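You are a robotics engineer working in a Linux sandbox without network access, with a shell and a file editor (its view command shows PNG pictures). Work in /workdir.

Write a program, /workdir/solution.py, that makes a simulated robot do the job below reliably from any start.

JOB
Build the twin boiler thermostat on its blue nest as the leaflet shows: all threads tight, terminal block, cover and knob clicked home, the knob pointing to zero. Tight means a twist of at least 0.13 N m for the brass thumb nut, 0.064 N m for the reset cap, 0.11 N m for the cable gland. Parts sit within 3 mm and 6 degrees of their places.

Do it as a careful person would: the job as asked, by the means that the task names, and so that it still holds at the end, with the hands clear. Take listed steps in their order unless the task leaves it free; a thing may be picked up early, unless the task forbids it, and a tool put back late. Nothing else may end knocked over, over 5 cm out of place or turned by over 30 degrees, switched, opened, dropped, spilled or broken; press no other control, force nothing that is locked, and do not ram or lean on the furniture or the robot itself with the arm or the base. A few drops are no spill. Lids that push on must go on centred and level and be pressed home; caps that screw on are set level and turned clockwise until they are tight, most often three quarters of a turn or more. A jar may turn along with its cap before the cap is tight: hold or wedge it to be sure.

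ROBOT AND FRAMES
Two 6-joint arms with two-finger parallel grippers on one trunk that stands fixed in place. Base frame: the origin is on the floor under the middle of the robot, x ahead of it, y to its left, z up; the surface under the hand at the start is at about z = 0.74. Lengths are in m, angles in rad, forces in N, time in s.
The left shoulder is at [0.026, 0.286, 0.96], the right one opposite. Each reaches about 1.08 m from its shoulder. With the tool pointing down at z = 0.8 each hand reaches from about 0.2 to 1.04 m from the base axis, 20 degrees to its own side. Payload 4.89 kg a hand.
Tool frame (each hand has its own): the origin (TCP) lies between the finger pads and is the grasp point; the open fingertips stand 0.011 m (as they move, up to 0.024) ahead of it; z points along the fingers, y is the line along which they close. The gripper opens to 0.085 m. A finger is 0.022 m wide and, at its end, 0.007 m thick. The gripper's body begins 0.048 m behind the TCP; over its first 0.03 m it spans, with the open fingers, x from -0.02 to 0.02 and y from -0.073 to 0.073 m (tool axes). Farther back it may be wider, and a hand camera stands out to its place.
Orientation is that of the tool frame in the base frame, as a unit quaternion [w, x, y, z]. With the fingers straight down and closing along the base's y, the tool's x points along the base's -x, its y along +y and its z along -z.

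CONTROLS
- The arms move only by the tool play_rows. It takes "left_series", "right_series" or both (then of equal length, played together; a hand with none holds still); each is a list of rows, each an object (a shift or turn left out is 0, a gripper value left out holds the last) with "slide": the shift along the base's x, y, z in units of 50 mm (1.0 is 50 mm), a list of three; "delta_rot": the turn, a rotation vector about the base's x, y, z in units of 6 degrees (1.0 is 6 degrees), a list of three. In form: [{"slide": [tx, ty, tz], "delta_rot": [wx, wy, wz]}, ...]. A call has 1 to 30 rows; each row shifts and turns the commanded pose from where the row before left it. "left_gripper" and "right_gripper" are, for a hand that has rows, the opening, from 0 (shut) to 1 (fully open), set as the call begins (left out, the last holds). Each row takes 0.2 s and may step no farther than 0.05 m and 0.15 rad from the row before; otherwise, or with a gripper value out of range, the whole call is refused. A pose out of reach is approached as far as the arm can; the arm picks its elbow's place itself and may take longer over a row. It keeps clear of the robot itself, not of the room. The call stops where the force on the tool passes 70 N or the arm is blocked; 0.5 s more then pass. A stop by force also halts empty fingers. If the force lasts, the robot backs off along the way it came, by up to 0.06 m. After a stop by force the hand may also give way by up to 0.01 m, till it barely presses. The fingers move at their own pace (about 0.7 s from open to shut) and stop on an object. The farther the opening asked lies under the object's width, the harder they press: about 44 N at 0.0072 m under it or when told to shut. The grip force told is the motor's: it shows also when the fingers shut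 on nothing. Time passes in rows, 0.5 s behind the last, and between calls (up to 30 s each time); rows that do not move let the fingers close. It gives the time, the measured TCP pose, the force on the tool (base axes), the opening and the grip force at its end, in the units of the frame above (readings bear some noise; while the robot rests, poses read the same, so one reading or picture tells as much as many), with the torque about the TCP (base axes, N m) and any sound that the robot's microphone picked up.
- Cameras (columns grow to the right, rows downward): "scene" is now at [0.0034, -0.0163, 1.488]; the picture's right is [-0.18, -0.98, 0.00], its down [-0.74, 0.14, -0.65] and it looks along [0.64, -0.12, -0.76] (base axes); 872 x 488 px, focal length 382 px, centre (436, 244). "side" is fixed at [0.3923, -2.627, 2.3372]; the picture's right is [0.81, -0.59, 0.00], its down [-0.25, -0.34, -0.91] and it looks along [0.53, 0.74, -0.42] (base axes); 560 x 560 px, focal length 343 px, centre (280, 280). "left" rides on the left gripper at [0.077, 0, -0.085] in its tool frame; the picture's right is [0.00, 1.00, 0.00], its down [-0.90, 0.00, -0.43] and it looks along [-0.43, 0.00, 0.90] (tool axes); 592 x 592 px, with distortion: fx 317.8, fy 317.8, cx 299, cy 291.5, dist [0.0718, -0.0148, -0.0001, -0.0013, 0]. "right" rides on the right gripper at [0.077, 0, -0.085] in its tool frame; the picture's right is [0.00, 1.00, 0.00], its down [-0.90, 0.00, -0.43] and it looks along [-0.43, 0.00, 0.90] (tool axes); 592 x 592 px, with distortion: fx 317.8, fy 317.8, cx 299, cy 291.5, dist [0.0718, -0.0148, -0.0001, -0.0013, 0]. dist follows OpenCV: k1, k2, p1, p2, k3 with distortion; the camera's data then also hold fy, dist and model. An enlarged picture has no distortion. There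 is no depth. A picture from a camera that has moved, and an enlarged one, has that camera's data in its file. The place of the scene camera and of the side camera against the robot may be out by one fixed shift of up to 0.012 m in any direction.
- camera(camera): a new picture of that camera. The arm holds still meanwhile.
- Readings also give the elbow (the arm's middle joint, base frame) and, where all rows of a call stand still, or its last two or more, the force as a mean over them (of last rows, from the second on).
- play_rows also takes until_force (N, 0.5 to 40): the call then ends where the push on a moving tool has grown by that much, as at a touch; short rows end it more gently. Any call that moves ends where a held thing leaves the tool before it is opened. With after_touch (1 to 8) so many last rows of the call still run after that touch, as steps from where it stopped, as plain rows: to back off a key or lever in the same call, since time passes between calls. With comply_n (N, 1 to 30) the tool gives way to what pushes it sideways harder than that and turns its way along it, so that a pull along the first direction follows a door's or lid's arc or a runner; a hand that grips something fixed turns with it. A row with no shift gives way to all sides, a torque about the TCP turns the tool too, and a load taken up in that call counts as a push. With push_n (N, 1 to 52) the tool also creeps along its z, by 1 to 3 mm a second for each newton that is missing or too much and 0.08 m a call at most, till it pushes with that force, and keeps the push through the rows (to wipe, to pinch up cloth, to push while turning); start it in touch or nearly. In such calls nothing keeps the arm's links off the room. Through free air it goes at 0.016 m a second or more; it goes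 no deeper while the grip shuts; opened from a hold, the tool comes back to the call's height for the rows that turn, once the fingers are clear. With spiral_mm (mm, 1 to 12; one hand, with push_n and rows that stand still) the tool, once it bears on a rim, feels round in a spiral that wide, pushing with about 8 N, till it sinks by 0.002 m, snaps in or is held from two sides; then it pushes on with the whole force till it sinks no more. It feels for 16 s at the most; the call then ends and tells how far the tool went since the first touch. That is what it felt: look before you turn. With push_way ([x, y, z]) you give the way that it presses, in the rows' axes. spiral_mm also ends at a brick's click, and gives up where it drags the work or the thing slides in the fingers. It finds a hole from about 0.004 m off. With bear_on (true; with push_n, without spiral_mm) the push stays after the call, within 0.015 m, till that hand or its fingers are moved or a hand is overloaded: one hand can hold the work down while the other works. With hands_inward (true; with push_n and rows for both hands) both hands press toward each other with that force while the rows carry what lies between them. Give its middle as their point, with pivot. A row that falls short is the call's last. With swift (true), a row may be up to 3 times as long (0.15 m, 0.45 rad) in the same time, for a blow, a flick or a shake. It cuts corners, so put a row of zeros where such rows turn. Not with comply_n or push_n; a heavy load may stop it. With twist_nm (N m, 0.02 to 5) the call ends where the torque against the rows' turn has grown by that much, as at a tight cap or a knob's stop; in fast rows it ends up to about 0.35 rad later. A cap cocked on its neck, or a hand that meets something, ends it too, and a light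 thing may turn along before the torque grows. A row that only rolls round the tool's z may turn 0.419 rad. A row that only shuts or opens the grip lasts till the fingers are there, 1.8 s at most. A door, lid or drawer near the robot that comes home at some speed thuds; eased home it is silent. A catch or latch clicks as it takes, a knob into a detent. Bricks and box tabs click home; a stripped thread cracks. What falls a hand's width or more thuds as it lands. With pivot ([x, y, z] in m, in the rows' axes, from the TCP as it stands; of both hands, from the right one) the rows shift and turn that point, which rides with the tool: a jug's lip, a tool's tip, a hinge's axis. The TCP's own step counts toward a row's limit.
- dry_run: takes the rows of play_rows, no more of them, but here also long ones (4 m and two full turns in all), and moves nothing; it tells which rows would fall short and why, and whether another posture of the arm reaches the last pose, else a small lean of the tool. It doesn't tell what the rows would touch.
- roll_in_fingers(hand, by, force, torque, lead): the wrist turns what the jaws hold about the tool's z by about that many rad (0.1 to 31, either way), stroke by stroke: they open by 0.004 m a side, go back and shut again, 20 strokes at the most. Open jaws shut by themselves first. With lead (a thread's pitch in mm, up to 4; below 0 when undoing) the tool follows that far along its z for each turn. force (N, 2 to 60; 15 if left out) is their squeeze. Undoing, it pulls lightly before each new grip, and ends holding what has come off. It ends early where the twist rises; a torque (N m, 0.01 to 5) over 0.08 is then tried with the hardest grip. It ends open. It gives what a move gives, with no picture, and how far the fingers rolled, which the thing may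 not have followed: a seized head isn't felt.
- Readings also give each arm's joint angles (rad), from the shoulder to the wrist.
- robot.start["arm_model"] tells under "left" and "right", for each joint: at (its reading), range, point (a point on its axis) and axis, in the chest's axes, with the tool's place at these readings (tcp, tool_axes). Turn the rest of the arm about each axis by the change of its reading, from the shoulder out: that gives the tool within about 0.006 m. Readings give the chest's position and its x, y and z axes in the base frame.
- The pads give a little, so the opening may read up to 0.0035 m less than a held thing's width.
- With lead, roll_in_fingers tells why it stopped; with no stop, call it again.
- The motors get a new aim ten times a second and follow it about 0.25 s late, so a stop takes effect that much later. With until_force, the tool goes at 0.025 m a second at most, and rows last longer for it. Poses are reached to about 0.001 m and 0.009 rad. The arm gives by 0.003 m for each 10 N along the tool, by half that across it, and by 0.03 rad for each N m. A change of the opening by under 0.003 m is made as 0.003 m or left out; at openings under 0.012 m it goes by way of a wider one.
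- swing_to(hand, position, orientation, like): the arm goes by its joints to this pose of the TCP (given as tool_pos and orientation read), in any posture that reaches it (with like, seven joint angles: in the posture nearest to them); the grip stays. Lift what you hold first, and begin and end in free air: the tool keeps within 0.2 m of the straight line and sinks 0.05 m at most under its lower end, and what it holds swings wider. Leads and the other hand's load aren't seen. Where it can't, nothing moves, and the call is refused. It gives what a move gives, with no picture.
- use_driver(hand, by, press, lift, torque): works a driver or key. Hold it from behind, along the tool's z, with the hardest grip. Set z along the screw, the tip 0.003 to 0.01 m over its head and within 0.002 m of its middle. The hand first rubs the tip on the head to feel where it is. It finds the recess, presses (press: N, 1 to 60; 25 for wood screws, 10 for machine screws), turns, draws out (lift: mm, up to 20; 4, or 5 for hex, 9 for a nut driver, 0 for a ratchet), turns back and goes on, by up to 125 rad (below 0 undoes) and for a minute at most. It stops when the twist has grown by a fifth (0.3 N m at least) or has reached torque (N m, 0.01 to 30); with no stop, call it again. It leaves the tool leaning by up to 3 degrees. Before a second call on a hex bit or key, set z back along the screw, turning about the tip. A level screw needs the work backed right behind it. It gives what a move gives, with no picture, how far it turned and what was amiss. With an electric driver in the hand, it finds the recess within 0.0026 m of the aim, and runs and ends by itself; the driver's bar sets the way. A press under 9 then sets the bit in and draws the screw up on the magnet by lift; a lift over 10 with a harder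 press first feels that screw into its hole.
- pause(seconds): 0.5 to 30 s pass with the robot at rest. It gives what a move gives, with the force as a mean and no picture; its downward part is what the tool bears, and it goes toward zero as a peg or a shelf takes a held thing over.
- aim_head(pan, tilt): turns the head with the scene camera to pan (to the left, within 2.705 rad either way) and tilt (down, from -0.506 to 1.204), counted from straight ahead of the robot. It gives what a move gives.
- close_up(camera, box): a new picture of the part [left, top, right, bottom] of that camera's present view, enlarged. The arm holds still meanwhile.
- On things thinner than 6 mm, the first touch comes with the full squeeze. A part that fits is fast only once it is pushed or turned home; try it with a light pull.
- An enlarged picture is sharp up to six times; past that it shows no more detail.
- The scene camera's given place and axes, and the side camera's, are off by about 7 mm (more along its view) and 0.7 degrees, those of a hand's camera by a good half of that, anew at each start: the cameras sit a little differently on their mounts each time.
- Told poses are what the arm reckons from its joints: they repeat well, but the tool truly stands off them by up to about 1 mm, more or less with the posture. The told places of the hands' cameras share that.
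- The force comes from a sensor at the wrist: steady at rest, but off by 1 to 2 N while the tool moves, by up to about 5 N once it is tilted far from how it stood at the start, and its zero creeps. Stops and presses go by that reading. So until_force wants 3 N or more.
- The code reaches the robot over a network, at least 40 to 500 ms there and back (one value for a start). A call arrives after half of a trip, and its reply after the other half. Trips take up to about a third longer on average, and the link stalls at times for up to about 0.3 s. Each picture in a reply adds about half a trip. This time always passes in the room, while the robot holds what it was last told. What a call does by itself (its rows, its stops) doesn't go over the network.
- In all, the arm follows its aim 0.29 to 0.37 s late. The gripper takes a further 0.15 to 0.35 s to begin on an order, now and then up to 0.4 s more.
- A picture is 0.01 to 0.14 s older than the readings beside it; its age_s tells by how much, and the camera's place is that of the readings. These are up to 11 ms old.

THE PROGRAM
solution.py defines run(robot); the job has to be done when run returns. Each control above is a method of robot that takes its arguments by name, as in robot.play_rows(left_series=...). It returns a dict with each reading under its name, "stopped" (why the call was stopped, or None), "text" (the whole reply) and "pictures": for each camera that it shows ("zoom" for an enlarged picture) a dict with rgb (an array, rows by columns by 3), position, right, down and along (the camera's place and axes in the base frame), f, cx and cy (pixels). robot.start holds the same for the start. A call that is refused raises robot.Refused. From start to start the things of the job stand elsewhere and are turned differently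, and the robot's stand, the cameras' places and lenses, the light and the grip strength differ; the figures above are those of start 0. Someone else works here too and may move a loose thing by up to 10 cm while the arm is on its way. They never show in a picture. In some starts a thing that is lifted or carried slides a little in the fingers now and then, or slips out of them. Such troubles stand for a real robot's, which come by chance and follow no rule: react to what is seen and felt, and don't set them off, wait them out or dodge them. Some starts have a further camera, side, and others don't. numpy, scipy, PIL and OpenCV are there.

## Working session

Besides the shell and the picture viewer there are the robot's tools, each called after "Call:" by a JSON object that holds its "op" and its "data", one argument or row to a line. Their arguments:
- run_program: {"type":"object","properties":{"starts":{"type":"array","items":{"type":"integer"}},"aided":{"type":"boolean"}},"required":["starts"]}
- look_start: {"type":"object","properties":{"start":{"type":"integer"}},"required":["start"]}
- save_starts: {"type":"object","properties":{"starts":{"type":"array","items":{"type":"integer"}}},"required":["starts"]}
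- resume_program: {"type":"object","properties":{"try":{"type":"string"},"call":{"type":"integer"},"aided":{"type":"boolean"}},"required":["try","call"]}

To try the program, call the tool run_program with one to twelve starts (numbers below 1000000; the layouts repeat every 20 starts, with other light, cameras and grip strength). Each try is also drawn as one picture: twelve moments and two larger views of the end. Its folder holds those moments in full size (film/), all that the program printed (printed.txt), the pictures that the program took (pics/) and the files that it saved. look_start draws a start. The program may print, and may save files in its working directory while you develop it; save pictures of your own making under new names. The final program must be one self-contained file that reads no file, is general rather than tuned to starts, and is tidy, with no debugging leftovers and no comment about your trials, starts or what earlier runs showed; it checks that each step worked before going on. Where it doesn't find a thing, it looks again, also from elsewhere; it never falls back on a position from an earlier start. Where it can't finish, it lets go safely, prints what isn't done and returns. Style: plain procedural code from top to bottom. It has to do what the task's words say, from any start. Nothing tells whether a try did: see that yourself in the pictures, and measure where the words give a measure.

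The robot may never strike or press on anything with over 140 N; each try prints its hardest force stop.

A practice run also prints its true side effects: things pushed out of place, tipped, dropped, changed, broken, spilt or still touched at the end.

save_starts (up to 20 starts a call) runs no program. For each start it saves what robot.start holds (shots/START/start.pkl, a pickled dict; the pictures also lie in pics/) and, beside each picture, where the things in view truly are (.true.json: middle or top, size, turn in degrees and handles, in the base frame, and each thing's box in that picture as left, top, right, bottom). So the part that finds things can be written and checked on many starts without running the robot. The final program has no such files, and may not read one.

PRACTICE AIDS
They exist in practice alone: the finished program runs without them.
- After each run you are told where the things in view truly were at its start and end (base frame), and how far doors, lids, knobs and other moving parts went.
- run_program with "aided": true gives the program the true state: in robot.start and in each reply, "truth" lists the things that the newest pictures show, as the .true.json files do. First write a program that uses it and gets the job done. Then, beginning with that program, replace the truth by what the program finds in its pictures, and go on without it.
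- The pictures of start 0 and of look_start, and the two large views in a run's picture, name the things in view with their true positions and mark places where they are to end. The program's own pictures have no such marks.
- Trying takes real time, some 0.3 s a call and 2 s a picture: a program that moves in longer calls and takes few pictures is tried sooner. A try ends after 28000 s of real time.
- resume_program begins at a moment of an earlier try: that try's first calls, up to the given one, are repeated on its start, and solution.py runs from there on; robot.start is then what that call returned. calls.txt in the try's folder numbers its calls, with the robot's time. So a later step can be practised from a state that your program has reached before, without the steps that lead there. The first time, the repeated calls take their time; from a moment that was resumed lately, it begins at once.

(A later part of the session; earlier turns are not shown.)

Call:
{"op": "run_program", "data": {
  "starts": [56,57,58,59,60,61,62,63]
}}

```text
start 56: the program ran to its end; ended at 1456 s after 816 calls; force stops 0; side effects: none; picture: runs/016_start56/film.png
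truly, at the start (base frame, m): thermostat chassis middle [0.645, 0.135, 0.783], turned -90.0 degrees; bulb sensor middle [0.758, 0.353, 0.751], turned -36.0 degrees; ceramic switch deck middle [0.645, 0.354, 0.755], turned -59.0 degrees; push pin middle [0.776, 0.262, 0.75], turned -161.0 degrees; copper contact blade middle [0.729, 0.354, 0.744], turned -42.0 degrees; return spring middle [0.669, -0.508, 0.747], turned -115.0 degrees; bulb sensor middle [0.872, -0.08, 0.751], turned -164.0 degrees; ceramic switch deck middle [0.783, 0.076, 0.755], turned -94.0 degrees; push pin middle [0.832, 0.289, 0.75], turned 107.0 degrees; copper contact blade middle [0.949, 0.254, 0.744], turned 23.0 degrees; return spring middle [0.931, -0.184, 0.747], turned 126.0 degrees; spindle bridge middle [0.691, -0.107, 0.763], turned 104.0 degrees; dial bezel middle [0.704, -0.567, 0.744], turned 0.0 degrees; terminal block middle [0.933, -0.384, 0.748], turned -88.0 degrees; brass thumb nut middle [0.891, -0.537, 0.745], turned -151.0 degrees; brass thumb nut middle [0.889, -0.201, 0.745], turned 53.0 degrees
truly, at the end (base frame, m): thermostat chassis middle [0.77, -0.1, 0.845], turned -90.0 degrees; bulb sensor middle [0.77, -0.064, 0.791], turned -45.0 degrees; ceramic switch deck middle [0.77, -0.113, 0.847], turned -90.0 degrees; push pin middle [0.771, -0.113, 0.84], turned 122.0 degrees; copper contact blade middle [0.77, -0.113, 0.855], turned -91.0 degrees; ceramic switch deck middle [0.77, -0.065, 0.847], turned -90.0 degrees; push pin middle [0.77, -0.065, 0.84], turned 17.0 degrees; copper contact blade middle [0.77, -0.065, 0.855], turned -91.0 degrees; spindle bridge middle [0.771, -0.088, 0.885], turned -90.0 degrees; dial bezel middle [0.77, -0.064, 0.891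], turned 60.0 degrees; terminal block middle [0.77, -0.171, 0.824], turned -91.0 degrees; brass thumb nut middle [0.77, -0.148, 0.875], turned 160.0 degrees; thermostat cover middle [0.77, -0.1, 0.854], turned -90.0 degrees; pointer knob middle [0.771, -0.064, 0.901], turned -89.0 degrees; reset cap middle [0.77, -0.112, 0.895], turned -70.0 degrees; cable gland middle [0.77, -0.164, 0.898], turned -50.0 degrees
696] cover [295.  15.  29.] up[0. 1. 0.] right w71 z35.6 45>45 way1.0 to [370.  60.  88.] up[1. 0. 0.] 5s
    [560 t984 r1702] TAKE FAILED cover lost
    [560 t984 r1702] LOOK FOR cover [295.  15.  29.] up[0. 1. 0.] 
      search cover 1s e0.55 c0.93 [295.  15.  29.] up[0. 1. 0.]
      search cover anyhow 4s e0.55 c0.93 [295.  15.  29.] up[0. 1. 0.]
    [566 t998 r1719] -> [295.  15.  29.] up[0. 1. 0.]
  [566 t998 r1724] cover [295.  15.  29.] up[0. 1. 0.] right w71 z35.6 45>45 way1.0 to [370.  60.  88.] up[1. 0. 0.] 5s
    [568 t1014 r1734] TAKE FAILED cover lost
    [568 t1014 r1734] LOOK FOR cover [295.  15.  29.] up[0. 1. 0.] 
      search cover 2s e0.60 c0.94 [295.  15.  29.] up[0.01 1.   0.  ]
      search cover anyhow 4s e0.60 c0.94 [295.  15.  29.] up[0.01 1.   0.  ]
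    [574 t1030 r1752] -> [295.  15.  29.] up[-0.  1. -0.]
  [574 t1030 r1760] cover [295.  15.  29.] up[-0.  1. -0.] right w71 z35.6 45>45 way1.0 to [370.  60.  88.] up[1. 0. 0.] 8s
  [593 t1072 r1802] cover [371.  61.  88.] up[1. 0. 0.] right w58 z63.1 45>45 way1.0 to [370.  60.  38.] up[0. 0. 1.] 5s
      in hand cover True scores [] pads[-0.17 -0.1   0.42] r[-0.07  0.16  0.01] n783 gap58.0
  [612 t1108 r1839] cover [369.  60.  39.] up[-0.  0.  1.] right w58 z51.0 0>0 way1.0 to SEAT 0s
      insert cover True h[0.76] off[ 0.55 -0.01] calls1
  [634 t1147 r1902] gland [ 236. -138.   12.] up[ 0.5  -0.87 -0.03] right w23 z17.2 32>60 way1.0 to gland ring 4s
      in hand gland True scores [] pads[-0.37 -0.02  0.46] r[-0.07 -0.48  0.01] n770 gap23.2
  [656 t1183 r1936] gland [ 325. -126.   19.] up[ 0.01 -0.01  1.  ] right w23 z11.3 1>0 way1.0 to SEAT 0s
      insert gland True h[3.79] off[-0.08  0.2 ] calls1
      tighten gland 0.158 calls5
      screw gland True turned 2.96
  [695 t1259 r2086] cap [ 163. -118.    8.] up[-0.   -0.01  1.  ] right w21 z5.0 1>0 way1.0 to SEAT 1s
      insert cap True h[3.54] off[ 0.51 -0.03] calls1
      tighten cap 0.021 calls12
      tighten cap 0.113 calls8
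      screw cap True turned 3.36
  [753 t1358 r2297] bezel [467. -66.   4.] up[ 0. -0.  1.] right w44 z1.7 0>0 way1.0 to SEAT 1s
      insert bezel True h[-0.05] off[ 0.45 -0.18] calls1
  [774 t1390 r2341] knob [394. 196.  11.] up[ 0. -0.  1.] right w28 z7.4 7>7 way1.0 to [460.  -0.  11.] up[0. 0. 1.] 6s
  [793 t1421 r2369] knob [460.  -0.  11.] up[0. 0. 1.] right w28 z7.5 0>0 way1.0 to SEAT 0s
      insert knob True h[2.41] off[-0.11  0.06] calls1
The thermostat is built.
[816 t1456 r2421] end rss 285

start 57: the program ran to its end; ended at 1533 s after 770 calls; force stops 0; side effects: none; picture: runs/016_start57/film.png
truly, at the start (base frame, m): thermostat chassis middle [0.718, 0.158, 0.781], turned 51.0 degrees; bulb sensor middle [0.854, 0.143, 0.751], turned 58.0 degrees; ceramic switch deck middle [0.583, 0.311, 0.755], turned -40.0 degrees; push pin middle [0.573, 0.399, 0.75], turned 31.0 degrees; copper contact blade middle [0.672, 0.28, 0.744], turned -153.0 degrees; return spring middle [0.637, -0.081, 0.747], turned 115.0 degrees; bulb sensor middle [0.794, 0.354, 0.751], turned -19.0 degrees; ceramic switch deck middle [0.953, 0.29, 0.755], turned -42.0 degrees; push pin middle [0.603, 0.419, 0.75], turned 59.0 degrees; copper contact blade middle [0.74, 0.255, 0.745], turned -20.0 degrees; return spring middle [0.646, 0.042, 0.747], turned -119.0 degrees; spindle bridge middle [0.87, -0.006, 0.758], turned -70.0 degrees; dial bezel middle [0.848, -0.49, 0.744], turned 148.0 degrees; terminal block middle [0.643, -0.46, 0.748], turned 125.0 degrees; brass thumb nut middle [0.657, -0.155, 0.745], turned 47.0 degrees; brass thumb nut middle [0.742, 0.124, 0.746], turned -124.0 degrees
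truly, at the end (base frame, m): thermostat chassis middle [0.72, -0.05, 0.845], turned -90.0 degrees; bulb sensor middle [0.72, -0.062, 0.791], turned -59.0 degrees; ceramic switch deck middle [0.72, -0.062, 0.847], turned -91.0 degrees; push pin middle [0.72, -0.062, 0.84], turned -76.0 degrees; copper contact blade middle [0.719, -0.014, 0.855], turned 90.0 degrees; return spring middle [0.72, -0.079, 0.859], turned 69.0 degrees; bulb sensor middle [0.72, -0.014, 0.791], turned -114.0 degrees; ceramic switch deck middle [0.719, -0.014, 0.847], turned -90.0 degrees; push pin middle [0.72, -0.014, 0.84], turned -47.0 degrees; copper contact blade middle [0.72, -0.063, 0.855], turned -91.0 degrees; return spring middle [0.719, -0.03, 0.859], turned -135.0 degrees; spindle bridge middle [0.72, -0.038, 0.885], turned -90.0 degrees; dial bezel middle [0.719, -0.014, 0.891], turned 178.0 degrees; brass thumb nut middle [0.72, -0.098, 0.875], turned -138.0 degrees; thermostat cover middle [0.72, -0.05, 0.854], turned -90.0 degrees; pointer knob middle [0.72, -0.014, 0.901], turned -90.0 degrees
ut [105. -63.   6.] up[ 0.02 -0.01  1.  ] right w20 z2.2 1>0 way1.0 to SEAT 1s
      insert nut True h[4.67] off[-0.26 -0.01] calls1
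      tighten nut 0.189 calls6
      screw nut True turned 5.99
  [500 t960 r1506] nut [-174.   23.    5.] up[ 0. -0.  1.] right w20 z2.2 0>0 way1.0 to SEAT 0s
      insert nut True h[4.79] off[0.16 0.15] calls1
      tighten nut 0.180 calls5
      screw nut True turned 6.01
  [555 t1090 r1766] cover [240. 111.  29.] up[0.01 1.   0.01] right w71 z35.6 44>45 way1.0 to [410. -10.  88.] up[1. 0. 0.] 9s
      in hand cover True scores [] pads[-0.44 -0.01  0.21] r[-0.08  0.45 -0.06] n632 gap70.8
  [574 t1128 r1809] cover [410. -10.  88.] up[1. 0. 0.] right w58 z63.1 45>45 way1.0 to [410. -10.  38.] up[0. 0. 1.] 5s
      in hand cover False scores [] pads[0. 0. 0.] r[-0. -0.  0.] n1078 gap58.0
    [585 t1155 r1833] PUT FAILED cover held
    [585 t1155 r1833] SET ASIDE cover gap58.0
      in hand cover False scores [] pads[0. 0. 0.] r[-0. -0.  0.] n1078 gap58.0
    [588 t1162 r1844] PUT FAILED cover held
    [592 t1174 r1857] LOOK FOR cover [220. 122.  30.] up[-0.02  0.    1.  ] tumbled
      search cover 2s e0.55 c0.92 [219. 154.  38.] up[ 0.   -0.01  1.  ]
      search cover anyhow 7s e0.55 c0.92 [219. 154.  38.] up[ 0.   -0.01  1.  ]
    [598 t1191 r1878] -> [219. 154.  39.] up[ 0. -0.  1.]
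  [598 t1191 r1879] cover [219. 154.  39.] up[ 0. -0.  1.] right w58 z51.0 0>0 way1.0 to SEAT 0s
      insert cover True h[0.83] off[1.15 0.59] calls1
  [620 t1240 r1949] gland [ 104. -147.   11.] up[ 1.    0.01 -0.02] right w23 z12.2 61>30 way1.0 to gland ring 5s
      in hand gland True scores [] pads[-0.3   0.04  0.61] r[ 0.09 -0.9  -0.08] n874 gap22.8
  [641 t1279 r1987] gland [ 325. -126.   19.] up[0.01 0.01 1.  ] right w23 z11.3 1>0 way1.0 to SEAT 0s
      insert gland True h[3.93] off[-0.37  0.9 ] calls1
      tighten gland 0.181 calls6
      screw gland True turned 2.98
  [687 t1375 r2138] cap [ 377. -133.    8.] up[-0. -0.  1.] right w21 z5.0 0>0 way1.0 to SEAT 0s
      insert cap True h[3.05] off[ 0.21 -0.32] calls1
      tighten cap 0.110 calls5
      screw cap True turned 2.99
  [726 t1455 r2280] bezel [440. 128.   4.] up[-0.01 -0.    1.  ] right w44 z1.7 0>0 way1.0 to SEAT 1s
      insert bezel True h[0.04] off[-0.41 -0.55] calls1
  [747 t1490 r2323] knob [ 494. -114.   11.] up[0. 0. 1.] right w28 z7.5 0>0 way1.0 to SEAT 1s
      insert knob True h[1.79] off[0.1  0.27] calls1
The thermostat is built.
[770 t1533 r2380] end rss 421

start 58: the program ran to its end; ended at 1352 s after 707 calls; force stops 0; side effects: none; picture: runs/016_start58/film.png
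truly, at the start (base frame, m): thermostat chassis middle [0.903, 0.379, 0.773], turned -150.0 degrees; bulb sensor middle [0.702, 0.479, 0.751], turned -26.0 degrees; ceramic switch deck middle [0.602, 0.45, 0.755], turned 132.0 degrees; push pin middle [0.616, 0.205, 0.75], turned -130.0 degrees; copper contact blade middle [0.844, 0.047, 0.744], turned 156.0 degrees; return spring middle [0.674, -0.419, 0.747], turned -152.0 degrees; bulb sensor middle [0.743, 0.255, 0.751], turned -48.0 degrees; ceramic switch deck middle [0.66, 0.145, 0.755], turned -78.0 degrees; push pin middle [0.658, 0.093, 0.75], turned -13.0 degrees; copper contact blade middle [0.867, 0.443, 0.744], turned -89.0 degrees; return spring middle [0.841, -0.037, 0.747], turned 135.0 degrees; spindle bridge middle [0.566, 0.012, 0.767], turned -125.0 degrees; dial bezel middle [0.828, -0.48, 0.744], turned 21.0 degrees; terminal block middle [0.832, -0.121, 0.748], turned -172.0 degrees; brass thumb nut middle [0.644, -0.23, 0.745], turned 15.0 degrees; thermostat cover middle [0.818, -0.262, 0.778], turned -92.0 degrees
truly, at the end (base frame, m): thermostat chassis middle [0.72, 0.0, 0.845], turned -90.0 degrees; bulb sensor middle [0.72, 0.035, 0.791], turned -103.0 degrees; ceramic switch deck middle [0.72, -0.013, 0.847], turned -90.0 degrees; push pin middle [0.72, -0.013, 0.84], turned 155.0 degrees; copper contact blade middle [0.719, 0.035, 0.855], turned 91.0 degrees; bulb sensor middle [0.72, -0.013, 0.791], turned 165.0 degrees; ceramic switch deck middle [0.72, 0.035, 0.847], turned -89.0 degrees; push pin middle [0.719, 0.034, 0.84], turned -88.0 degrees; return spring middle [0.72, -0.029, 0.859], turned 180.0 degrees; spindle bridge middle [0.72, 0.011, 0.885], turned -90.0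 degrees; dial bezel middle [0.72, 0.035, 0.891], turned 96.0 degrees; terminal block middle [0.72, -0.071, 0.824], turned 90.0 degrees; thermostat cover middle [0.72, 0.0, 0.854], turned -90.0 degrees; pointer knob middle [0.72, 0.035, 0.901], turned -90.0 degrees; reset cap middle [0.72, -0.012, 0.895], turned 19.0 degrees; cable gland middle [0.719, -0.064, 0.898], turned 175.0 degrees
] up[ 0.   -0.08  1.  ] left w17 z3.7 5>0 way1.0 to SEAT 1s
      insert blade True h[0.51] off[-0.03 -0.24] calls1
  [304 t567 r914] spring [419. -45.   7.] up[ 0.   -0.01  1.  ] right w10 z8.8 0>0 way1.0 to SEAT 1s
      insert spring True h[0.77] off[0.2  0.01] calls1
  [326 t605 r960] spring [ 37. 122.   7.] up[ 0.03 -0.04  1.  ] right w10 z8.8 3>0 way1.0 to SEAT 1s
      insert spring True h[0.91] off[ 0.03 -0.23] calls1
  [347 t636 r1015] terminal [121. 112.   8.] up[-0.01  0.    1.  ] right w16 z4.6 1>0 way1.0 to [420. -10.   8.] up[0. 0. 1.] 10s
  [366 t674 r1051] terminal [419. -10.   8.] up[0. 0. 1.] right w40 z6.6 0>0 way1.0 to SEAT 0s
      insert terminal True h[1.55] off[0.23 0.03] calls1
  [388 t710 r1099] bridge [ -12. -154.   26.] up[-0.12  0.    0.99] right w31 z-1.7 7>0 way1.0 to SEAT 4s
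      insert bridge True h[0.46] off[ 0.3 -0.1] calls1
  [409 t744 r1144] nut [415. 125.   5.] up[0.07 0.   1.  ] right w20 z3.7 4>0 way1.0 to SEAT 0s
      insert nut True h[4.95] off[-0.1   0.14] calls1
      tighten nut 0.182 calls12
      screw nut True turned 6.02
  [467 t875 r1414] nut [230. -76.   5.] up[-0.01 -0.    1.  ] right w20 z3.7 1>0 way1.0 to SEAT 0s
      insert nut True h[4.94] off[-0.29 -0.18] calls1
      tighten nut 0.199 calls4
      screw nut True turned 6.02
  [517 t991 r1636] cover [262.  98.  39.] up[-0.   -0.01  1.  ] right w58 z51.0 1>0 way1.0 to SEAT 1s
      insert cover True h[1.12] off[-0.1   0.07] calls1
  [539 t1036 r1704] gland [ 138. -148.   11.] up[ 1.   -0.01 -0.01] right w23 z12.2 61>30 way1.0 to gland ring 4s
  [560 t1073 r1739] gland [ 325. -126.   19.] up[ 0. -0.  1.] right w23 z11.3 0>0 way1.0 to SEAT 0s
      insert gland True h[4.07] off[0.11 0.59] calls1
      tighten gland 0.159 calls8
      screw gland True turned 2.98
  [602 t1158 r1910] cap [109.  71.   8.] up[ 0.01 -0.01  1.  ] right w21 z6.0 7>7 way1.0 to [420. -10.   8.] up[0. 0. 1.] 4s
  [621 t1192 r1942] cap [420. -10.   8.] up[0. 0. 1.] right w21 z5.0 0>0 way1.0 to SEAT 0s
      insert cap True h[2.58] off[ 0.23 -0.42] calls1
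      tighten cap 0.112 calls8
      screw cap True turned 3.00
  [663 t1276 r2114] bezel [480. 109.   4.] up[ 0. -0.  1.] right w44 z1.7 0>0 way1.0 to SEAT 1s
      insert bezel True h[-0.18] off[ 0.62 -0.24] calls1
  [684 t1310 r2155] knob [ 402. -120.   11.] up[-0.01  0.    1.  ] right w28 z7.5 1>0 way1.0 to SEAT 1s
      insert knob True h[1.93] off[ 0.33 -0.3 ] calls1
The thermostat is built.
[707 t1352 r2219] end rss 253

start 59: the program ran to its end; ended at 1643 s after 766 calls; force stops 0; side effects: none; picture: runs/016_start59/film.png
truly, at the start (base frame, m): thermostat chassis middle [0.628, 0.193, 0.78], turned 178.0 degrees; bulb sensor middle [0.724, 0.036, 0.759], turned 83.0 degrees; ceramic switch deck middle [0.572, 0.421, 0.755], turned 95.0 degrees; push pin middle [0.641, 0.079, 0.75], turned -144.0 degrees; copper contact blade middle [0.546, 0.107, 0.744], turned -110.0 degrees; return spring middle [0.635, -0.074, 0.747], turned -75.0 degrees; bulb sensor middle [0.898, 0.027, 0.751], turned -134.0 degrees; ceramic switch deck middle [0.937, 0.304, 0.755], turned -84.0 degrees; push pin middle [0.7, 0.278, 0.75], turned -161.0 degrees; copper contact blade middle [0.846, 0.43, 0.744], turned -82.0 degrees; return spring middle [0.715, -0.31, 0.747], turned 33.0 degrees; spindle bridge middle [0.556, -0.065, 0.765], turned 61.0 degrees; dial bezel middle [0.653, -0.129, 0.744], turned 13.0 degrees; terminal block middle [0.766, -0.165, 0.748], turned -62.0 degrees; brass thumb nut middle [0.771, -0.296, 0.745], turned 118.0 degrees; thermostat cover middle [0.867, -0.128, 0.769], turned 83.0 degrees
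truly, at the end (base frame, m): thermostat chassis middle [0.72, 0.0, 0.845], turned -90.0 degrees; bulb sensor middle [0.72, 0.035, 0.791], turned 76.0 degrees; ceramic switch deck middle [0.72, -0.013, 0.847], turned -90.0 degrees; push pin middle [0.72, -0.013, 0.84], turned 141.0 degrees; copper contact blade middle [0.72, 0.035, 0.855], turned 90.0 degrees; return spring middle [0.72, 0.019, 0.859], turned -75.0 degrees; bulb sensor middle [0.72, -0.013, 0.791], turned -105.0 degrees; ceramic switch deck middle [0.72, 0.035, 0.847], turned -90.0 degrees; push pin middle [0.72, 0.035, 0.84], turned 108.0 degrees; copper contact blade middle [0.72, -0.013, 0.855], turned 90.0 degrees; spindle bridge middle [0.72, 0.012, 0.885], turned -90.0 degrees; dial bezel middle [0.721, 0.036, 0.891], turned 27.0 degrees; terminal block middle [0.72, -0.071, 0.824], turned -90.0 degrees; thermostat cover middle [0.72, 0.0, 0.854], turned -90.0 degrees; pointer knob middle [0.72, 0.036, 0.901], turned -90.0 degrees; reset cap middle [0.72, -0.012, 0.895], turned 7.0 degrees
t w31 z1.8 13>0 way1.0 to SEAT 2s
      insert bridge True h[0.76] off[-0.68  0.41] calls1
  [443 t905 r1287] nut [377.  48.   5.] up[-0. -0.  1.] right w20 z2.2 0>0 way1.0 to SEAT 0s
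      insert nut True h[4.1] off[0.22 0.22] calls1
      tighten nut 0.179 calls8
      screw nut True turned 6.01
  [497 t1039 r1551] nut [296.  52.   5.] up[ 0. -0.  1.] right w20 z2.2 0>0 way1.0 to SEAT 0s
      insert nut True h[4.98] off[0.27 0.24] calls1
      tighten nut 0.182 calls11
      screw nut True turned 6.03
  [558 t1184 r1816] cover [128. 147.  29.] up[-0.   -1.   -0.01] right w71 z35.6 45>45 way1.0 to [460.  50.  88.] up[1. 0. 0.] 7s
  [577 t1229 r1860] cover [460.  50.  88.] up[ 1.  0. -0.] right w58 z63.1 45>45 way1.0 to [460.  50.  38.] up[0. 0. 1.] 5s
    [579 t1240 r1868] TAKE FAILED cover replan
  [579 t1240 r1874] cover [460.  51.  88.] up[-1. -0.  0.] right w58 z63.1 45>45 way1.0 to [460.  50.  38.] up[0. 0. 1.] 6s
      travel failed right bring 1 calls stopped in row 12 (right hand): the held thing left the tool; the commanded pose is now the measured one
    [589 t1266 r1895] PUT FAILED cover held
    [589 t1266 r1895] SET ASIDE cover gap0.0
    [592 t1272 r1899] LOOK FOR cover [463.  42. 156.] up[-0.46 -0.39  0.8 ] tumbled
      search cover 2s e0.63 c0.96 [537.  44.  39.] up[-0. -0.  1.]
      search cover anyhow 5s e0.63 c0.96 [537.  44.  39.] up[-0. -0.  1.]
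    [598 t1286 r1918] -> [537.  44.  38.] up[-0. -0.  1.]
  [598 t1286 r1918] cover [537.  44.  38.] up[-0. -0.  1.] right w58 z51.0 0>0 way1.0 to SEAT 0s
      insert cover True h[0.51] off[-0.   -0.22] calls1
  [620 t1341 r1990] gland [ 413. -145.   12.] up[ 1.   -0.01 -0.01] right w23 z11.1 46>45 way1.0 to gland ring 4s
  [641 t1381 r2026] gland [ 325. -125.   19.] up[0.01 0.   1.  ] right w23 z11.3 0>0 way1.0 to SEAT 0s
      insert gland True h[4.5] off[0.07 1.03] calls1
      tighten gland 0.180 calls5
      screw gland True turned 2.97
  [680 t1469 r2180] cap [277. -90.   8.] up[0. 0. 1.] right w21 z5.0 0>0 way1.0 to SEAT 1s
      insert cap True h[2.8] off[ 0.49 -0.6 ] calls1
      tighten cap 0.110 calls8
      screw cap True turned 3.01
  [722 t1558 r2347] bezel [129. -67.   4.] up[0. 0. 1.] right w44 z3.4 7>7 way1.0 to SEAT 1s
      insert bezel True h[0.3] off[0.62 0.09] calls1
  [743 t1596 r2387] knob [280. 108.  11.] up[-0.  0.  1.] right w28 z7.5 0>0 way1.0 to SEAT 1s
      insert knob True h[2.15] off[0.22 0.27] calls1
The thermostat is built.
[766 t1643 r2450] end rss 304

start 60: the program ran to its end; ended at 2361 s after 1041 calls; force stops 1, the hardest at 70 N; side effects: none; picture: runs/016_start60/film.png
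truly, at the start (base frame, m): thermostat chassis middle [0.559, 0.173, 0.78], turned -7.0 degrees; bulb sensor middle [0.8, -0.14, 0.751], turned -67.0 degrees; ceramic switch deck middle [0.513, 0.284, 0.755], turned 158.0 degrees; push pin middle [0.642, 0.251, 0.75], turned -19.0 degrees; copper contact blade middle [0.706, 0.134, 0.744], turned -132.0 degrees; return spring middle [0.593, -0.355, 0.747], turned 161.0 degrees; bulb sensor middle [0.809, 0.146, 0.751], turned 60.0 degrees; ceramic switch deck middle [0.82, -0.03, 0.755], turned -9.0 degrees; push pin middle [0.809, 0.221, 0.75], turned 91.0 degrees; copper contact blade middle [0.749, 0.347, 0.744], turned -154.0 degrees; return spring middle [0.578, -0.326, 0.747], turned -27.0 degrees; spindle bridge middle [0.495, -0.019, 0.765], turned 89.0 degrees; dial bezel middle [0.693, -0.434, 0.744], turned -135.0 degrees; terminal block middle [0.786, -0.403, 0.748], turned 20.0 degrees; brass thumb nut middle [0.498, 0.045, 0.746], turned -123.0 degrees; brass thumb nut middle [0.545, -0.027, 0.745], turned 171.0 degrees
truly, at the end (base frame, m): thermostat chassis middle [0.67, -0.1, 0.845], turned -90.0 degrees; bulb sensor middle [0.67, -0.065, 0.791], turned -62.0 degrees; ceramic switch deck middle [0.67, -0.113, 0.847], turned -89.0 degrees; push pin middle [0.669, -0.113, 0.84], turned -33.0 degrees; copper contact blade middle [0.67, -0.065, 0.855], turned 91.0 degrees; bulb sensor middle [0.67, -0.113, 0.791], turned -91.0 degrees; ceramic switch deck middle [0.67, -0.065, 0.847], turned -89.0 degrees; push pin middle [0.67, -0.065, 0.84], turned -1.0 degrees; copper contact blade middle [0.67, -0.113, 0.855], turned 91.0 degrees; spindle bridge middle [0.67, -0.088, 0.885], turned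 -90.0 degrees; dial bezel middle [0.67, -0.065, 0.891], turned -1.0 degrees; terminal block middle [0.67, -0.171, 0.824], turned 90.0 degrees; brass thumb nut middle [0.67, -0.148, 0.875], turned -135.0 degrees; brass thumb nut middle [0.67, -0.028, 0.875], turned -103.0 degrees; thermostat cover middle [0.67, -0.1, 0.854], turned -90.0 degrees; pointer knob middle [0.67, -0.064, 0.901], turned -90.0 degrees
AT 0s
      insert cover True h[1.65] off[0.32 0.58] calls1
  [818 t1874 r2570] gland [270. -36.  14.] up[ 0.86  0.23 -0.46] right w23 z20.5 12>14 way1.0 to [460.  90.  13.] up[ 1.    0.   -0.02] 5s
      in hand gland True scores [] pads[-1.23  0.01 -5.02] r[-0.03 -0.94  0.01] n756 gap22.2
  [837 t1912 r2604] gland [460.  91.  12.] up[ 0.97  0.25 -0.02] right w23 z11.1 46>45 way1.0 to gland ring 4s
  [858 t1952 r2638] gland [ 325. -125.   19.] up[0.01 0.01 1.  ] right w23 z11.3 1>0 way1.0 to SEAT 0s
      insert gland True h[4.27] off[0.2  0.63] calls1
      tighten gland 0.171 calls5
      screw gland True turned 2.97
  [897 t2038 r2770] cap [  98. -128.    8.] up[ 0. -0.  1.] right w21 z5.0 0>0 way1.0 to SEAT 0s
      insert cap True h[2.86] off[0.22 0.42] calls1
      tighten cap 0.020 calls12
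      tighten cap 0.129 calls6
      screw cap True turned 3.36
  [953 t2158 r2983] bezel [334.  23.   4.] up[-0.  0.  1.] right w44 z1.7 0>0 way1.0 to SEAT 1s
    [966 t2185 r3006] PRACTICE DROP bezel [-36.   2. 189.] up[-0.  0.  1.]
      travel failed right bring 3 calls t: 2189.3
left_tool_pos: [0.4186, 0.6204, 1.0997]
left_orientation: [0.001, 0.002, 1.0, 0.0]
left_ft_force: [-0.5, -1.2, 0.5]
left_mean force: [-0.26, -1.07, 0.
    [968 t2189 r3009] PUT FAILED bezel held
    [968 t2189 r3009] SET ASIDE bezel gap0.0
    [971 t2195 r3013] LOOK FOR bezel [-36.   1. 189.] up[ 0. -0.  1.] tumbled
      search bezel 0s None
      search bezel anyhow 2s e0.76 c0.50 [-36.  -0. 157.] up[0.   0.04 1.  ]
    [977 t2210 r3027] -> [-36.  -0. 157.] up[0.   0.04 1.  ]
  [977 t2210 r3028] bezel [-36.  -0. 157.] up[0.   0.04 1.  ] right w44 z1.7 2>0 way1.0 to SEAT 1s
    [979 t2221 r3035] TAKE FAILED bezel replan
  [979 t2221 r3036] bezel [-31.   1. 157.] up[-0.02  0.    1.  ] right w44 z1.7 1>0 way1.0 to SEAT 1s
    [988 t2239 r3058] TAKE FAILED bezel lost
    [988 t2239 r3058] LOOK FOR bezel [-31.   0. 157.] up[-0.06 -0.01  1.  ] tumbled
      search bezel 1s None
      search bezel anyhow 2s e0.80 c0.50 [-25.   6. 153.] up[-0.05  0.07  1.  ]
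    [996 t2259 r3076] -> [-25.   6. 153.] up[-0.05  0.07  1.  ]
  [996 t2259 r3077] bezel [-25.   6. 153.] up[-0.05  0.07  1.  ] right w44 z1.7 5>0 way1.0 to SEAT 1s
      insert bezel True h[1.45, 0.65] off[-0.77 -0.81] calls2
  [1018 t2313 r3164] knob [400. -68.  10.] up[-0.    0.01  1.  ] right w28 z7.5 0>0 way1.0 to SEAT 1s
      insert knob True h[1.73] off[0.36 0.24] calls1
The thermostat is built.
[1041 t2360 r3224] end rss 253

start 61: the program ran to its end; ended at 1689 s after 856 calls; force stops 0; side effects: none; picture: runs/016_start61/film.png
truly, at the start (base frame, m): thermostat chassis middle [0.511, 0.02, 0.78], turned 151.0 degrees; bulb sensor middle [0.852, 0.282, 0.751], turned 7.0 degrees; ceramic switch deck middle [0.792, 0.454, 0.755], turned -79.0 degrees; push pin middle [0.757, 0.163, 0.75], turned 69.0 degrees; copper contact blade middle [0.45, 0.303, 0.744], turned 128.0 degrees; return spring middle [0.522, -0.459, 0.747], turned 74.0 degrees; bulb sensor middle [0.693, 0.007, 0.751], turned 57.0 degrees; ceramic switch deck middle [0.606, 0.213, 0.755], turned 150.0 degrees; push pin middle [0.779, 0.039, 0.75], turned 63.0 degrees; copper contact blade middle [0.636, 0.112, 0.744], turned -57.0 degrees; return spring middle [0.75, -0.25, 0.747], turned 152.0 degrees; spindle bridge middle [0.784, -0.154, 0.758], turned 87.0 degrees; dial bezel middle [0.641, -0.471, 0.744], turned 159.0 degrees; terminal block middle [0.476, -0.311, 0.748], turned 30.0 degrees; brass thumb nut middle [0.461, -0.103, 0.745], turned -136.0 degrees; brass thumb nut middle [0.549, -0.064, 0.745], turned -152.0 degrees
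truly, at the end (base frame, m): thermostat chassis middle [0.62, -0.05, 0.845], turned -90.0 degrees; bulb sensor middle [0.62, -0.062, 0.791], turned -109.0 degrees; ceramic switch deck middle [0.62, -0.015, 0.847], turned -89.0 degrees; push pin middle [0.62, -0.015, 0.84], turned 144.0 degrees; copper contact blade middle [0.62, -0.063, 0.855], turned 90.0 degrees; bulb sensor middle [0.62, -0.014, 0.791], turned 78.0 degrees; ceramic switch deck middle [0.62, -0.063, 0.847], turned -89.0 degrees; push pin middle [0.62, -0.063, 0.84], turned -13.0 degrees; copper contact blade middle [0.62, -0.014, 0.855], turned -89.0 degrees; return spring middle [0.62, -0.078, 0.859], turned -148.0 degrees; spindle bridge middle [0.62, -0.038, 0.885], turned -90.0 degrees; dial bezel middle [0.621, -0.014, 0.891], turned -117.0 degrees; brass thumb nut middle [0.62, -0.098, 0.875], turned -45.0 degrees; brass thumb nut middle [0.62, 0.022, 0.875], turned -147.0 degrees; thermostat cover middle [0.62, -0.05, 0.854], turned -90.0 degrees; pointer knob middle [0.62, -0.014, 0.901], turned -90.0 degrees
58 z51.0 0>0 way1.0 to SEAT 0s
      insert cover True h[1.66] off[-0.5   0.32] calls1
  [669 t1324 r2102] gland [197.  28.  11.] up[ 1.   -0.02 -0.03] right w23 z13.2 35>60 way1.0 to gland ring 5s
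  [690 t1362 r2136] gland [ 325. -125.   19.] up[ 0.01 -0.    1.  ] right w23 z11.3 1>0 way1.0 to SEAT 0s
      insert gland True h[4.18] off[-0.19  0.85] calls1
      tighten gland 0.160 calls5
      screw gland True turned 2.95
  [729 t1444 r2282] cap [ 145. -123.    8.] up[-0.01 -0.    1.  ] right w21 z5.0 1>0 way1.0 to SEAT 1s
      insert cap True h[2.89] off[ 0.32 -0.21] calls1
      tighten cap 0.111 calls5
      screw cap True turned 2.99
  [768 t1522 r2422] bezel [421.  21.   3.] up[0.01 0.   1.  ] right w44 z1.7 1>0 way1.0 to SEAT 1s
    [778 t1539 r2437] PRACTICE DROP bezel [403.  20.  79.] up[0.01 0.   1.  ]
      travel failed right bring 3 calls t: 1542.6
left_tool_pos: [0.4198, 0.6203, 1.1]
left_orientation: [-0.003, 0.004, 1.0, -0.004]
left_ft_force: [-0.1, 0.0, -0.1]
left_mean force: [0.04, 0.12, -0.
    [780 t1543 r2439] PUT FAILED bezel held
    [780 t1543 r2439] SET ASIDE bezel gap0.0
    [783 t1548 r2442] LOOK FOR bezel [402.  20.  79.] up[0.01 0.   1.  ] tumbled
      search bezel 1s e0.68 c0.50 [398.  19.   3.] up[0.01 0.   1.  ]
      search bezel anyhow 4s e0.68 c0.50 [398.  19.   3.] up[-0.01 -0.    1.  ]
    [791 t1564 r2459] -> [398.  19.   4.] up[0. 0. 1.]
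  [791 t1564 r2459] bezel [398.  19.   4.] up[0. 0. 1.] right w44 z1.7 0>0 way1.0 to SEAT 1s
    [801 t1588 r2478] PRACTICE DROP bezel [141.   7. 165.] up[0.   0.01 1.  ]
      travel failed right bring 3 calls t: 1592.5
left_tool_pos: [0.4198, 0.6203, 1.1]
left_orientation: [-0.003, 0.004, 1.0, -0.004]
left_ft_force: [0.2, 0.5, -0.6]
left_mean force: [0.18, 0.64, -0.2
    [803 t1592 r2481] PUT FAILED bezel held
    [803 t1592 r2481] SET ASIDE bezel gap0.0
    [806 t1598 r2484] LOOK FOR bezel [141.   7. 165.] up[0.01 0.   1.  ] tumbled
      search bezel 0s e0.59 c0.50 [216.  34.   3.] up[0.01 0.01 1.  ]
      search bezel anyhow 3s e0.58 c0.50 [216.  34.   3.] up[ 0.01 -0.01  1.  ]
    [812 t1613 r2499] -> [216.  34.   4.] up[0. 0. 1.]
  [812 t1613 r2500] bezel [216.  34.   4.] up[0. 0. 1.] right w44 z1.7 0>0 way1.0 to SEAT 1s
      insert bezel True h[0.07] off[-0.05  0.22] calls1
  [833 t1651 r2542] knob [ 82. -99.  11.] up[0. 0. 1.] right w28 z7.5 0>0 way1.0 to SEAT 1s
      insert knob True h[2.82] off[ 0.36 -0.04] calls1
The thermostat is built.
[856 t1689 r2600] end rss 253

start 62: the program ran to its end; ended at 1751 s after 993 calls; force stops 0; side effects: none; picture: runs/016_start62/film.png
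truly, at the start (base frame, m): thermostat chassis middle [0.545, 0.185, 0.783], turned -90.0 degrees; bulb sensor middle [0.761, 0.369, 0.751], turned 77.0 degrees; ceramic switch deck middle [0.776, 0.046, 0.755], turned 73.0 degrees; push pin middle [0.624, 0.128, 0.75], turned -178.0 degrees; copper contact blade middle [0.682, 0.206, 0.744], turned 71.0 degrees; return spring middle [0.854, 0.066, 0.747], turned -28.0 degrees; bulb sensor middle [0.841, 0.144, 0.751], turned -24.0 degrees; ceramic switch deck middle [0.694, 0.127, 0.755], turned 85.0 degrees; push pin middle [0.531, 0.334, 0.75], turned -50.0 degrees; copper contact blade middle [0.811, 0.205, 0.744], turned 5.0 degrees; return spring middle [0.663, -0.519, 0.747], turned -22.0 degrees; spindle bridge middle [0.557, -0.013, 0.768], turned -64.0 degrees; dial bezel middle [0.599, -0.426, 0.744], turned 70.0 degrees; terminal block middle [0.514, -0.241, 0.748], turned 17.0 degrees; brass thumb nut middle [0.492, -0.149, 0.745], turned -90.0 degrees; brass thumb nut middle [0.754, -0.21, 0.745], turned 85.0 degrees
truly, at the end (base frame, m): thermostat chassis middle [0.67, -0.05, 0.845], turned -90.0 degrees; bulb sensor middle [0.67, -0.063, 0.791], turned -30.0 degrees; ceramic switch deck middle [0.67, -0.014, 0.847], turned -90.0 degrees; push pin middle [0.67, -0.014, 0.84], turned 107.0 degrees; copper contact blade middle [0.67, -0.062, 0.855], turned 90.0 degrees; bulb sensor middle [0.67, -0.014, 0.791], turned 13.0 degrees; ceramic switch deck middle [0.67, -0.062, 0.847], turned -90.0 degrees; push pin middle [0.67, -0.062, 0.84], turned 54.0 degrees; copper contact blade middle [0.67, -0.015, 0.855], turned -90.0 degrees; spindle bridge middle [0.67, -0.039, 0.885], turned -90.0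 degrees; dial bezel middle [0.671, -0.015, 0.891], turned 129.0 degrees; thermostat cover middle [0.67, -0.05, 0.854], turned -90.0 degrees; pointer knob middle [0.67, -0.015, 0.901], turned -89.0 degrees; reset cap middle [0.67, -0.062, 0.895], turned 166.0 degrees; cable gland middle [0.67, -0.114, 0.898], turned 157.0 degrees
29.] up[ 0.  1. -0.] right w71 z35.6 30>60 way1.0 to [450.  70.  88.] up[1. 0. 0.] 7s
      in hand cover True scores [] pads[-0.24 -0.1   0.5 ] r[-0.15  0.37  0.04] n670 gap70.7
  [717 t1272 r1996] cover [450.  72.  88.] up[ 1. -0. -0.] right w58 z63.1 45>45 way1.0 to [450.  70.  38.] up[0. 0. 1.] 5s
  [744 t1324 r2049] cover [449.  71.  38.] up[0. 0. 1.] right w58 z51.0 0>0 way1.0 to SEAT 0s
      insert cover True h[0.02] off[-0.43  0.  ] calls1
  [766 t1364 r2111] gland [ 462. -143.   11.] up[ 1.   -0.   -0.04] right w23 z12.2 62>30 way1.0 to gland ring 4s
  [787 t1397 r2140] gland [ 323. -125.   19.] up[ 0.01 -0.    1.  ] right w23 z11.3 0>0 way1.0 to SEAT 0s
      insert gland True h[3.94] off[0.25 0.43] calls1
      tighten gland 0.189 calls8
      screw gland True turned 2.97
  [829 t1471 r2282] cap [ 326. -194.    8.] up[-0.02  0.01  1.  ] right w21 z5.0 1>0 way1.0 to SEAT 1s
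      insert cap True h[2.81] off[ 0.75 -0.89] calls1
      tighten cap 0.109 calls6
      screw cap True turned 2.99
  [869 t1541 r2413] bezel [376. -71.   3.] up[ 0. -0.  1.] right w44 z1.7 0>0 way1.0 to SEAT 1s
      insert bezel True h[-0.53] off[ 0.57 -0.23] calls1
  [890 t1571 r2454] knob [ 90. -83.  11.] up[-0. -0.  1.] right w28 z7.4 7>7 way1.0 to [460. -90.  11.] up[0. 0. 1.] 7s
  [909 t1603 r2484] knob [460. -90.  11.] up[ 0. -0.  1.] right w28 z7.5 0>0 way1.0 to SEAT 0s
    [919 t1617 r2497] PRACTICE DROP knob [356. -71. 105.] up[0.01 0.   1.  ]
      travel failed right bring 3 calls t: 1620.1
left_tool_pos: [0.4181, 0.6213, 1.1002]
left_orientation: [-0.003, 0.0, 1.0, -0.001]
left_ft_force: [0.3, 0.0, -0.1]
left_mean force: [0.27, -0.18, -0
    [921 t1620 r2500] PUT FAILED knob held
    [921 t1620 r2500] SET ASIDE knob gap0.0
    [924 t1625 r2503] LOOK FOR knob [356. -71. 105.] up[0.01 0.   1.  ] tumbled
      search knob 1s e0.46 c0.33 [420. -72.  10.] up[0.02 0.01 1.  ]
      search knob anyhow 5s e0.55 c0.37 [420. -72.  10.] up[ 0.02 -0.01 -1.  ]
    [932 t1639 r2520] -> [420. -72.  11.] up[ 0.03 -0.01 -1.  ]
  [932 t1639 r2528] knob [420. -72.  11.] up[ 0.03 -0.01 -1.  ] right w28 z10.4 28>60 way1.0 to [460. -90.  15.] up[1. 0. 0.] 8s
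  [951 t1682 r2568] knob [461. -86.  14.] up[ 1.   -0.06  0.02] right w28 z10.1 59>30 way1.0 to [450.  40.  11.] up[0. 0. 1.] 5s
  [970 t1716 r2597] knob [449.  39.  11.] up[0. 0. 1.] right w28 z7.5 0>0 way1.0 to SEAT 0s
      insert knob True h[2.3] off[ 0.02 -0.2 ] calls1
The thermostat is built.
[993 t1751 r2651] end rss 258

start 63: the program ran to its end; ended at 1901 s after 1031 calls; force stops 0; side effects: none; picture: runs/016_start63/film.png
truly, at the start (base frame, m): thermostat chassis middle [0.495, 0.185, 0.783], turned -90.0 degrees; bulb sensor middle [0.619, -0.082, 0.786], turned 140.0 degrees; ceramic switch deck middle [0.765, 0.073, 0.755], turned 69.0 degrees; push pin middle [0.783, 0.155, 0.75], turned 74.0 degrees; copper contact blade middle [0.83, 0.252, 0.744], turned -145.0 degrees; return spring middle [0.811, -0.041, 0.747], turned -151.0 degrees; bulb sensor middle [0.582, 0.138, 0.751], turned 51.0 degrees; ceramic switch deck middle [0.534, -0.078, 0.755], turned 144.0 degrees; push pin middle [0.633, 0.344, 0.75], turned 14.0 degrees; copper contact blade middle [0.459, 0.324, 0.744], turned -73.0 degrees; return spring middle [0.55, -0.236, 0.747], turned -138.0 degrees; spindle bridge middle [0.517, -0.31, 0.766], turned -16.0 degrees; dial bezel middle [0.513, -0.29, 0.744], turned 145.0 degrees; terminal block middle [0.665, -0.272, 0.748], turned -106.0 degrees; brass thumb nut middle [0.448, -0.441, 0.745], turned 54.0 degrees; brass thumb nut middle [0.766, -0.184, 0.745], turned 74.0 degrees
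truly, at the end (base frame, m): thermostat chassis middle [0.62, -0.05, 0.845], turned -90.0 degrees; bulb sensor middle [0.62, -0.014, 0.791], turned -85.0 degrees; ceramic switch deck middle [0.62, -0.062, 0.847], turned -90.0 degrees; push pin middle [0.62, -0.062, 0.84], turned -4.0 degrees; copper contact blade middle [0.62, -0.062, 0.855], turned 89.0 degrees; bulb sensor middle [0.62, -0.062, 0.791], turned 13.0 degrees; ceramic switch deck middle [0.62, -0.014, 0.847], turned -90.0 degrees; push pin middle [0.62, -0.014, 0.84], turned -76.0 degrees; copper contact blade middle [0.621, -0.014, 0.855], turned -90.0 degrees; dial bezel middle [0.621, -0.014, 0.891], turned 175.0 degrees; brass thumb nut middle [0.62, -0.098, 0.875], turned 32.0 degrees; thermostat cover middle [0.62, -0.05, 0.854], turned -90.0 degrees; pointer knob middle [0.62, -0.014, 0.901], turned -90.0 degrees; reset cap middle [0.62, -0.062, 0.895], turned 74.0 degrees; cable gland middle [0.62, -0.114, 0.898], turned 129.0 degrees
 1.]
  [777 t1406 r2233] cover [389.  42.  39.] up[-0.  0.  1.] right w58 z51.0 0>0 way1.0 to SEAT 0s
    [787 t1436 r2257] PRACTICE DROP cover [266.  -0. 120.] up[-0.   -0.01  1.  ]
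      travel failed right bring 3 calls t: 1439.5
left_tool_pos: [0.4187, 0.6203, 1.1005]
left_orientation: [0.003, 0.002, 1.0, 0.002]
left_ft_force: [0.0, 0.1, -1.0]
left_mean force: [0.0, 0.07, -1.0
    [789 t1440 r2259] PUT FAILED cover held
    [789 t1440 r2259] SET ASIDE cover gap0.0
    [792 t1445 r2263] LOOK FOR cover [268.  -0. 120.] up[-0.  0.  1.] tumbled
      search cover 1s None
      search cover anyhow 5s e0.57 c0.83 [436.  68.  36.] up[-0.05 -0.02 -1.  ]
    [800 t1461 r2283] -> [436.  68.  36.] up[-0.05 -0.02 -1.  ]
  [800 t1461 r2291] cover [436.  68.  36.] up[-0.05 -0.02 -1.  ] right w58 z7.9 42>45 way1.0 to [390.  40.  88.] up[-1.  0.  0.] 9s
    [802 t1481 r2304] TAKE FAILED cover replan
  [802 t1481 r2314] cover [437.  67.  38.] up[-0.05 -0.   -1.  ] right w58 z7.9 42>45 way1.0 to [390.  40.  88.] up[-1.  0.  0.] 11s
  [821 t1518 r2355] cover [390.  40.  88.] up[-1. -0. -0.] right w58 z63.1 45>45 way1.0 to [390.  40.  38.] up[0. 0. 1.] 8s
    [823 t1530 r2363] TAKE FAILED cover replan
  [823 t1530 r2373] cover [389.  40.  88.] up[ 1. -0. -0.] right w58 z63.1 45>45 way1.0 to [390.  40.  38.] up[0. 0. 1.] 9s
  [842 t1568 r2411] cover [390.  40.  39.] up[0. 0. 1.] right w58 z51.0 0>0 way1.0 to SEAT 0s
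      insert cover True h[0.76] off[-0.22  0.3 ] calls1
  [864 t1610 r2473] gland [381. -80.  11.] up[ 0.5  -0.86 -0.03] right w23 z12.2 62>30 way1.0 to gland ring 4s
  [885 t1645 r2505] gland [ 323. -125.   19.] up[ 0. -0.  1.] right w23 z11.3 0>0 way1.0 to SEAT 0s
      insert gland True h[3.8] off[0.04 0.23] calls1
      tighten gland 0.159 calls8
      screw gland True turned 2.98
  [927 t1723 r2654] cap [-44.  85.   8.] up[-0. -0.  1.] right w21 z6.0 7>7 way1.0 to [370.  20.   8.] up[0. 0. 1.] 5s
  [946 t1760 r2686] cap [369.  20.   8.] up[-0.  0.  1.] right w21 z5.0 0>0 way1.0 to SEAT 0s
      insert cap True h[2.7] off[ 0.24 -0.37] calls1
      tighten cap 0.120 calls7
      screw cap True turned 3.00
  [987 t1832 r2823] bezel [ 240. -106.    3.] up[0. 0. 1.] right w44 z1.7 0>0 way1.0 to SEAT 1s
      insert bezel True h[0.31] off[ 0.19 -0.09] calls1
  [1008 t1862 r2855] knob [502.  18.  11.] up[-0. -0.  1.] right w28 z7.5 0>0 way1.0 to SEAT 1s
      insert knob True h[2.42] off[-0.02  0.02] calls1
The thermostat is built.
[1031 t1901 r2913] end rss 334
```

```bash
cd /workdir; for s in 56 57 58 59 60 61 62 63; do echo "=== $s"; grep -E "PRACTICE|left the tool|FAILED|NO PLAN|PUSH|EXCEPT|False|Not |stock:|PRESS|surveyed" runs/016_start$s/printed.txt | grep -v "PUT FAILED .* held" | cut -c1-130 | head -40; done
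```

```text
=== 56
[53 t98 r314] surveyed True missing [] rss 253 nest [ 0.77 -0.1   0.74] -90.0
    [208 t376 r657] TAKE FAILED deck lost
    [560 t984 r1702] TAKE FAILED cover lost
    [568 t1014 r1734] TAKE FAILED cover lost
=== 57
[53 t109 r333] surveyed True missing [] rss 252 nest [ 0.72 -0.05  0.74] -90.0
    [62 t157 r368] TAKE FAILED chassis held
    [80 t203 r425] TAKE FAILED chassis held
    [183 t406 r684] TAKE FAILED sensor held
      in hand cover False scores [] pads[0. 0. 0.] r[-0. -0.  0.] n1078 gap58.0
      in hand cover False scores [] pads[0. 0. 0.] r[-0. -0.  0.] n1078 gap58.0
=== 58
[53 t110 r328] surveyed True missing [] rss 253 nest [ 0.72 -0.    0.74] -90.0
=== 59
[53 t117 r335] surveyed True missing [] rss 253 nest [ 0.72 -0.    0.74] -90.0
    [63 t171 r372] TAKE FAILED sensor held
    [352 t730 r1067] TAKE FAILED spring lost
    [579 t1240 r1868] TAKE FAILED cover replan
      travel failed right bring 1 calls stopped in row 12 (right hand): the held thing left the tool; the commanded pose is now th
=== 60
[53 t118 r349] surveyed True missing [] rss 253 nest [ 0.67 -0.1   0.74] -90.0
    [270 t576 r912] PRACTICE DROP pin [-50.  -5. 166.] up[-0.   -0.01  1.  ]
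      insert pin False h[13.69] off[ 3.35 -0.57] calls2
      in hand pin False scores [] pads[-0. -0. -0.] r[-0.  0. -0.] n639 gap0.0
  [332 t712 r1051] NO PLAN pin [-239.   15.    6.] up[ 1.   -0.05 -0.  ] 0s
    [343 t750 r1085] PRACTICE DROP blade [139.  20.  91.] up[-0.12  0.49  0.87]
    [376 t838 r1175] TAKE FAILED pin replan
    [448 t1011 r1396] TAKE FAILED blade lost
    [488 t1101 r1493] PRACTICE DROP blade [-34.   8. 163.] up[0.01 0.   1.  ]
    [595 t1316 r1729] PRACTICE DROP bridge [ -71. -141.  106.] up[0.07 0.03 1.  ]
      stock: nut was [ -73. -125.    5.] up[0. 0. 1.] now [ -67. -107.    6.] up[0.03 0.01 1.  ]
    [618 t1376 r1788] PRACTICE DROP bridge [ -65. -123.  101.] up[0. 0. 1.]
      stock: nut was [ -67. -107.    6.] up[0.03 0.01 1.  ] now [ -66. -101.    5.] up[0.02 0.   1.  ]
    [966 t2185 r3006] PRACTICE DROP bezel [-36.   2. 189.] up[-0.  0.  1.]
    [979 t2221 r3035] TAKE FAILED bezel replan
    [988 t2239 r3058] TAKE FAILED bezel lost
=== 61
[53 t108 r334] surveyed True missing [] rss 253 nest [ 0.62 -0.05  0.74] -90.0
    [273 t522 r873] PRACTICE DROP blade [-64.  -5. 163.] up[0.01 0.   1.  ]
    [296 t588 r946] PRACTICE DROP blade [-325.    6.   94.] up[ 0.58 -0.76 -0.29]
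    [778 t1539 r2437] PRACTICE DROP bezel [403.  20.  79.] up[0.01 0.   1.  ]
    [801 t1588 r2478] PRACTICE DROP bezel [141.   7. 165.] up[0.   0.01 1.  ]
=== 62
[53 t94 r328] surveyed True missing [] rss 252 nest [ 0.67 -0.05  0.74] -90.0
    [84 t175 r418] PRACTICE DROP sensor [-267.  132.  115.] up[0.   0.05 1.  ]
    [305 t554 r915] PRACTICE DROP pin [-39. -18. 155.] up[-0.  0.  1.]
    [411 t730 r1127] PRACTICE DROP blade [-247.   -2.   79.] up[-0.  0.  1.]
    [500 t876 r1304] PRACTICE DROP terminal [101. -40. 146.] up[ 0. -0.  1.]
    [919 t1617 r2497] PRACTICE DROP knob [356. -71. 105.] up[0.01 0.   1.  ]
=== 63
[53 t99 r331] surveyed True missing [] rss 252 nest [ 0.62 -0.05  0.74] -90.0
    [125 t238 r508] TAKE FAILED sensor held
      stock: blade was [-302.  211.    4.] up[ 0.01 -0.03  1.  ] now [-301.  211.    4.] up[ 0. -0.  1.]
      stock: spring was [ -9. 191.   7.] up[0.   0.01 1.  ] now False
      stock: blade was [-301.  211.    4.] up[ 0. -0.  1.] now [-302.  211.    4.] up[0. 0. 1.]
    [223 t436 r746] PRACTICE DROP sensor [-132.   33.  133.] up[ 0.15 -0.3   0.94]
    [326 t620 r988] PRACTICE DROP deck [-14.  37. 159.] up[0.01 0.01 1.  ]
    [543 t951 r1416] PRACTICE DROP nut [-70.   1. 180.] up[ 0.01 -0.    1.  ]
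    [764 t1381 r2201] PRACTICE DROP cover [390.  41.  68.] up[-0. -0.  1.]
    [766 t1384 r2203] TAKE FAILED cover held
    [787 t1436 r2257] PRACTICE DROP cover [266.  -0. 120.] up[-0.   -0.01  1.  ]
    [802 t1481 r2304] TAKE FAILED cover replan
    [823 t1530 r2363] TAKE FAILED cover replan
```

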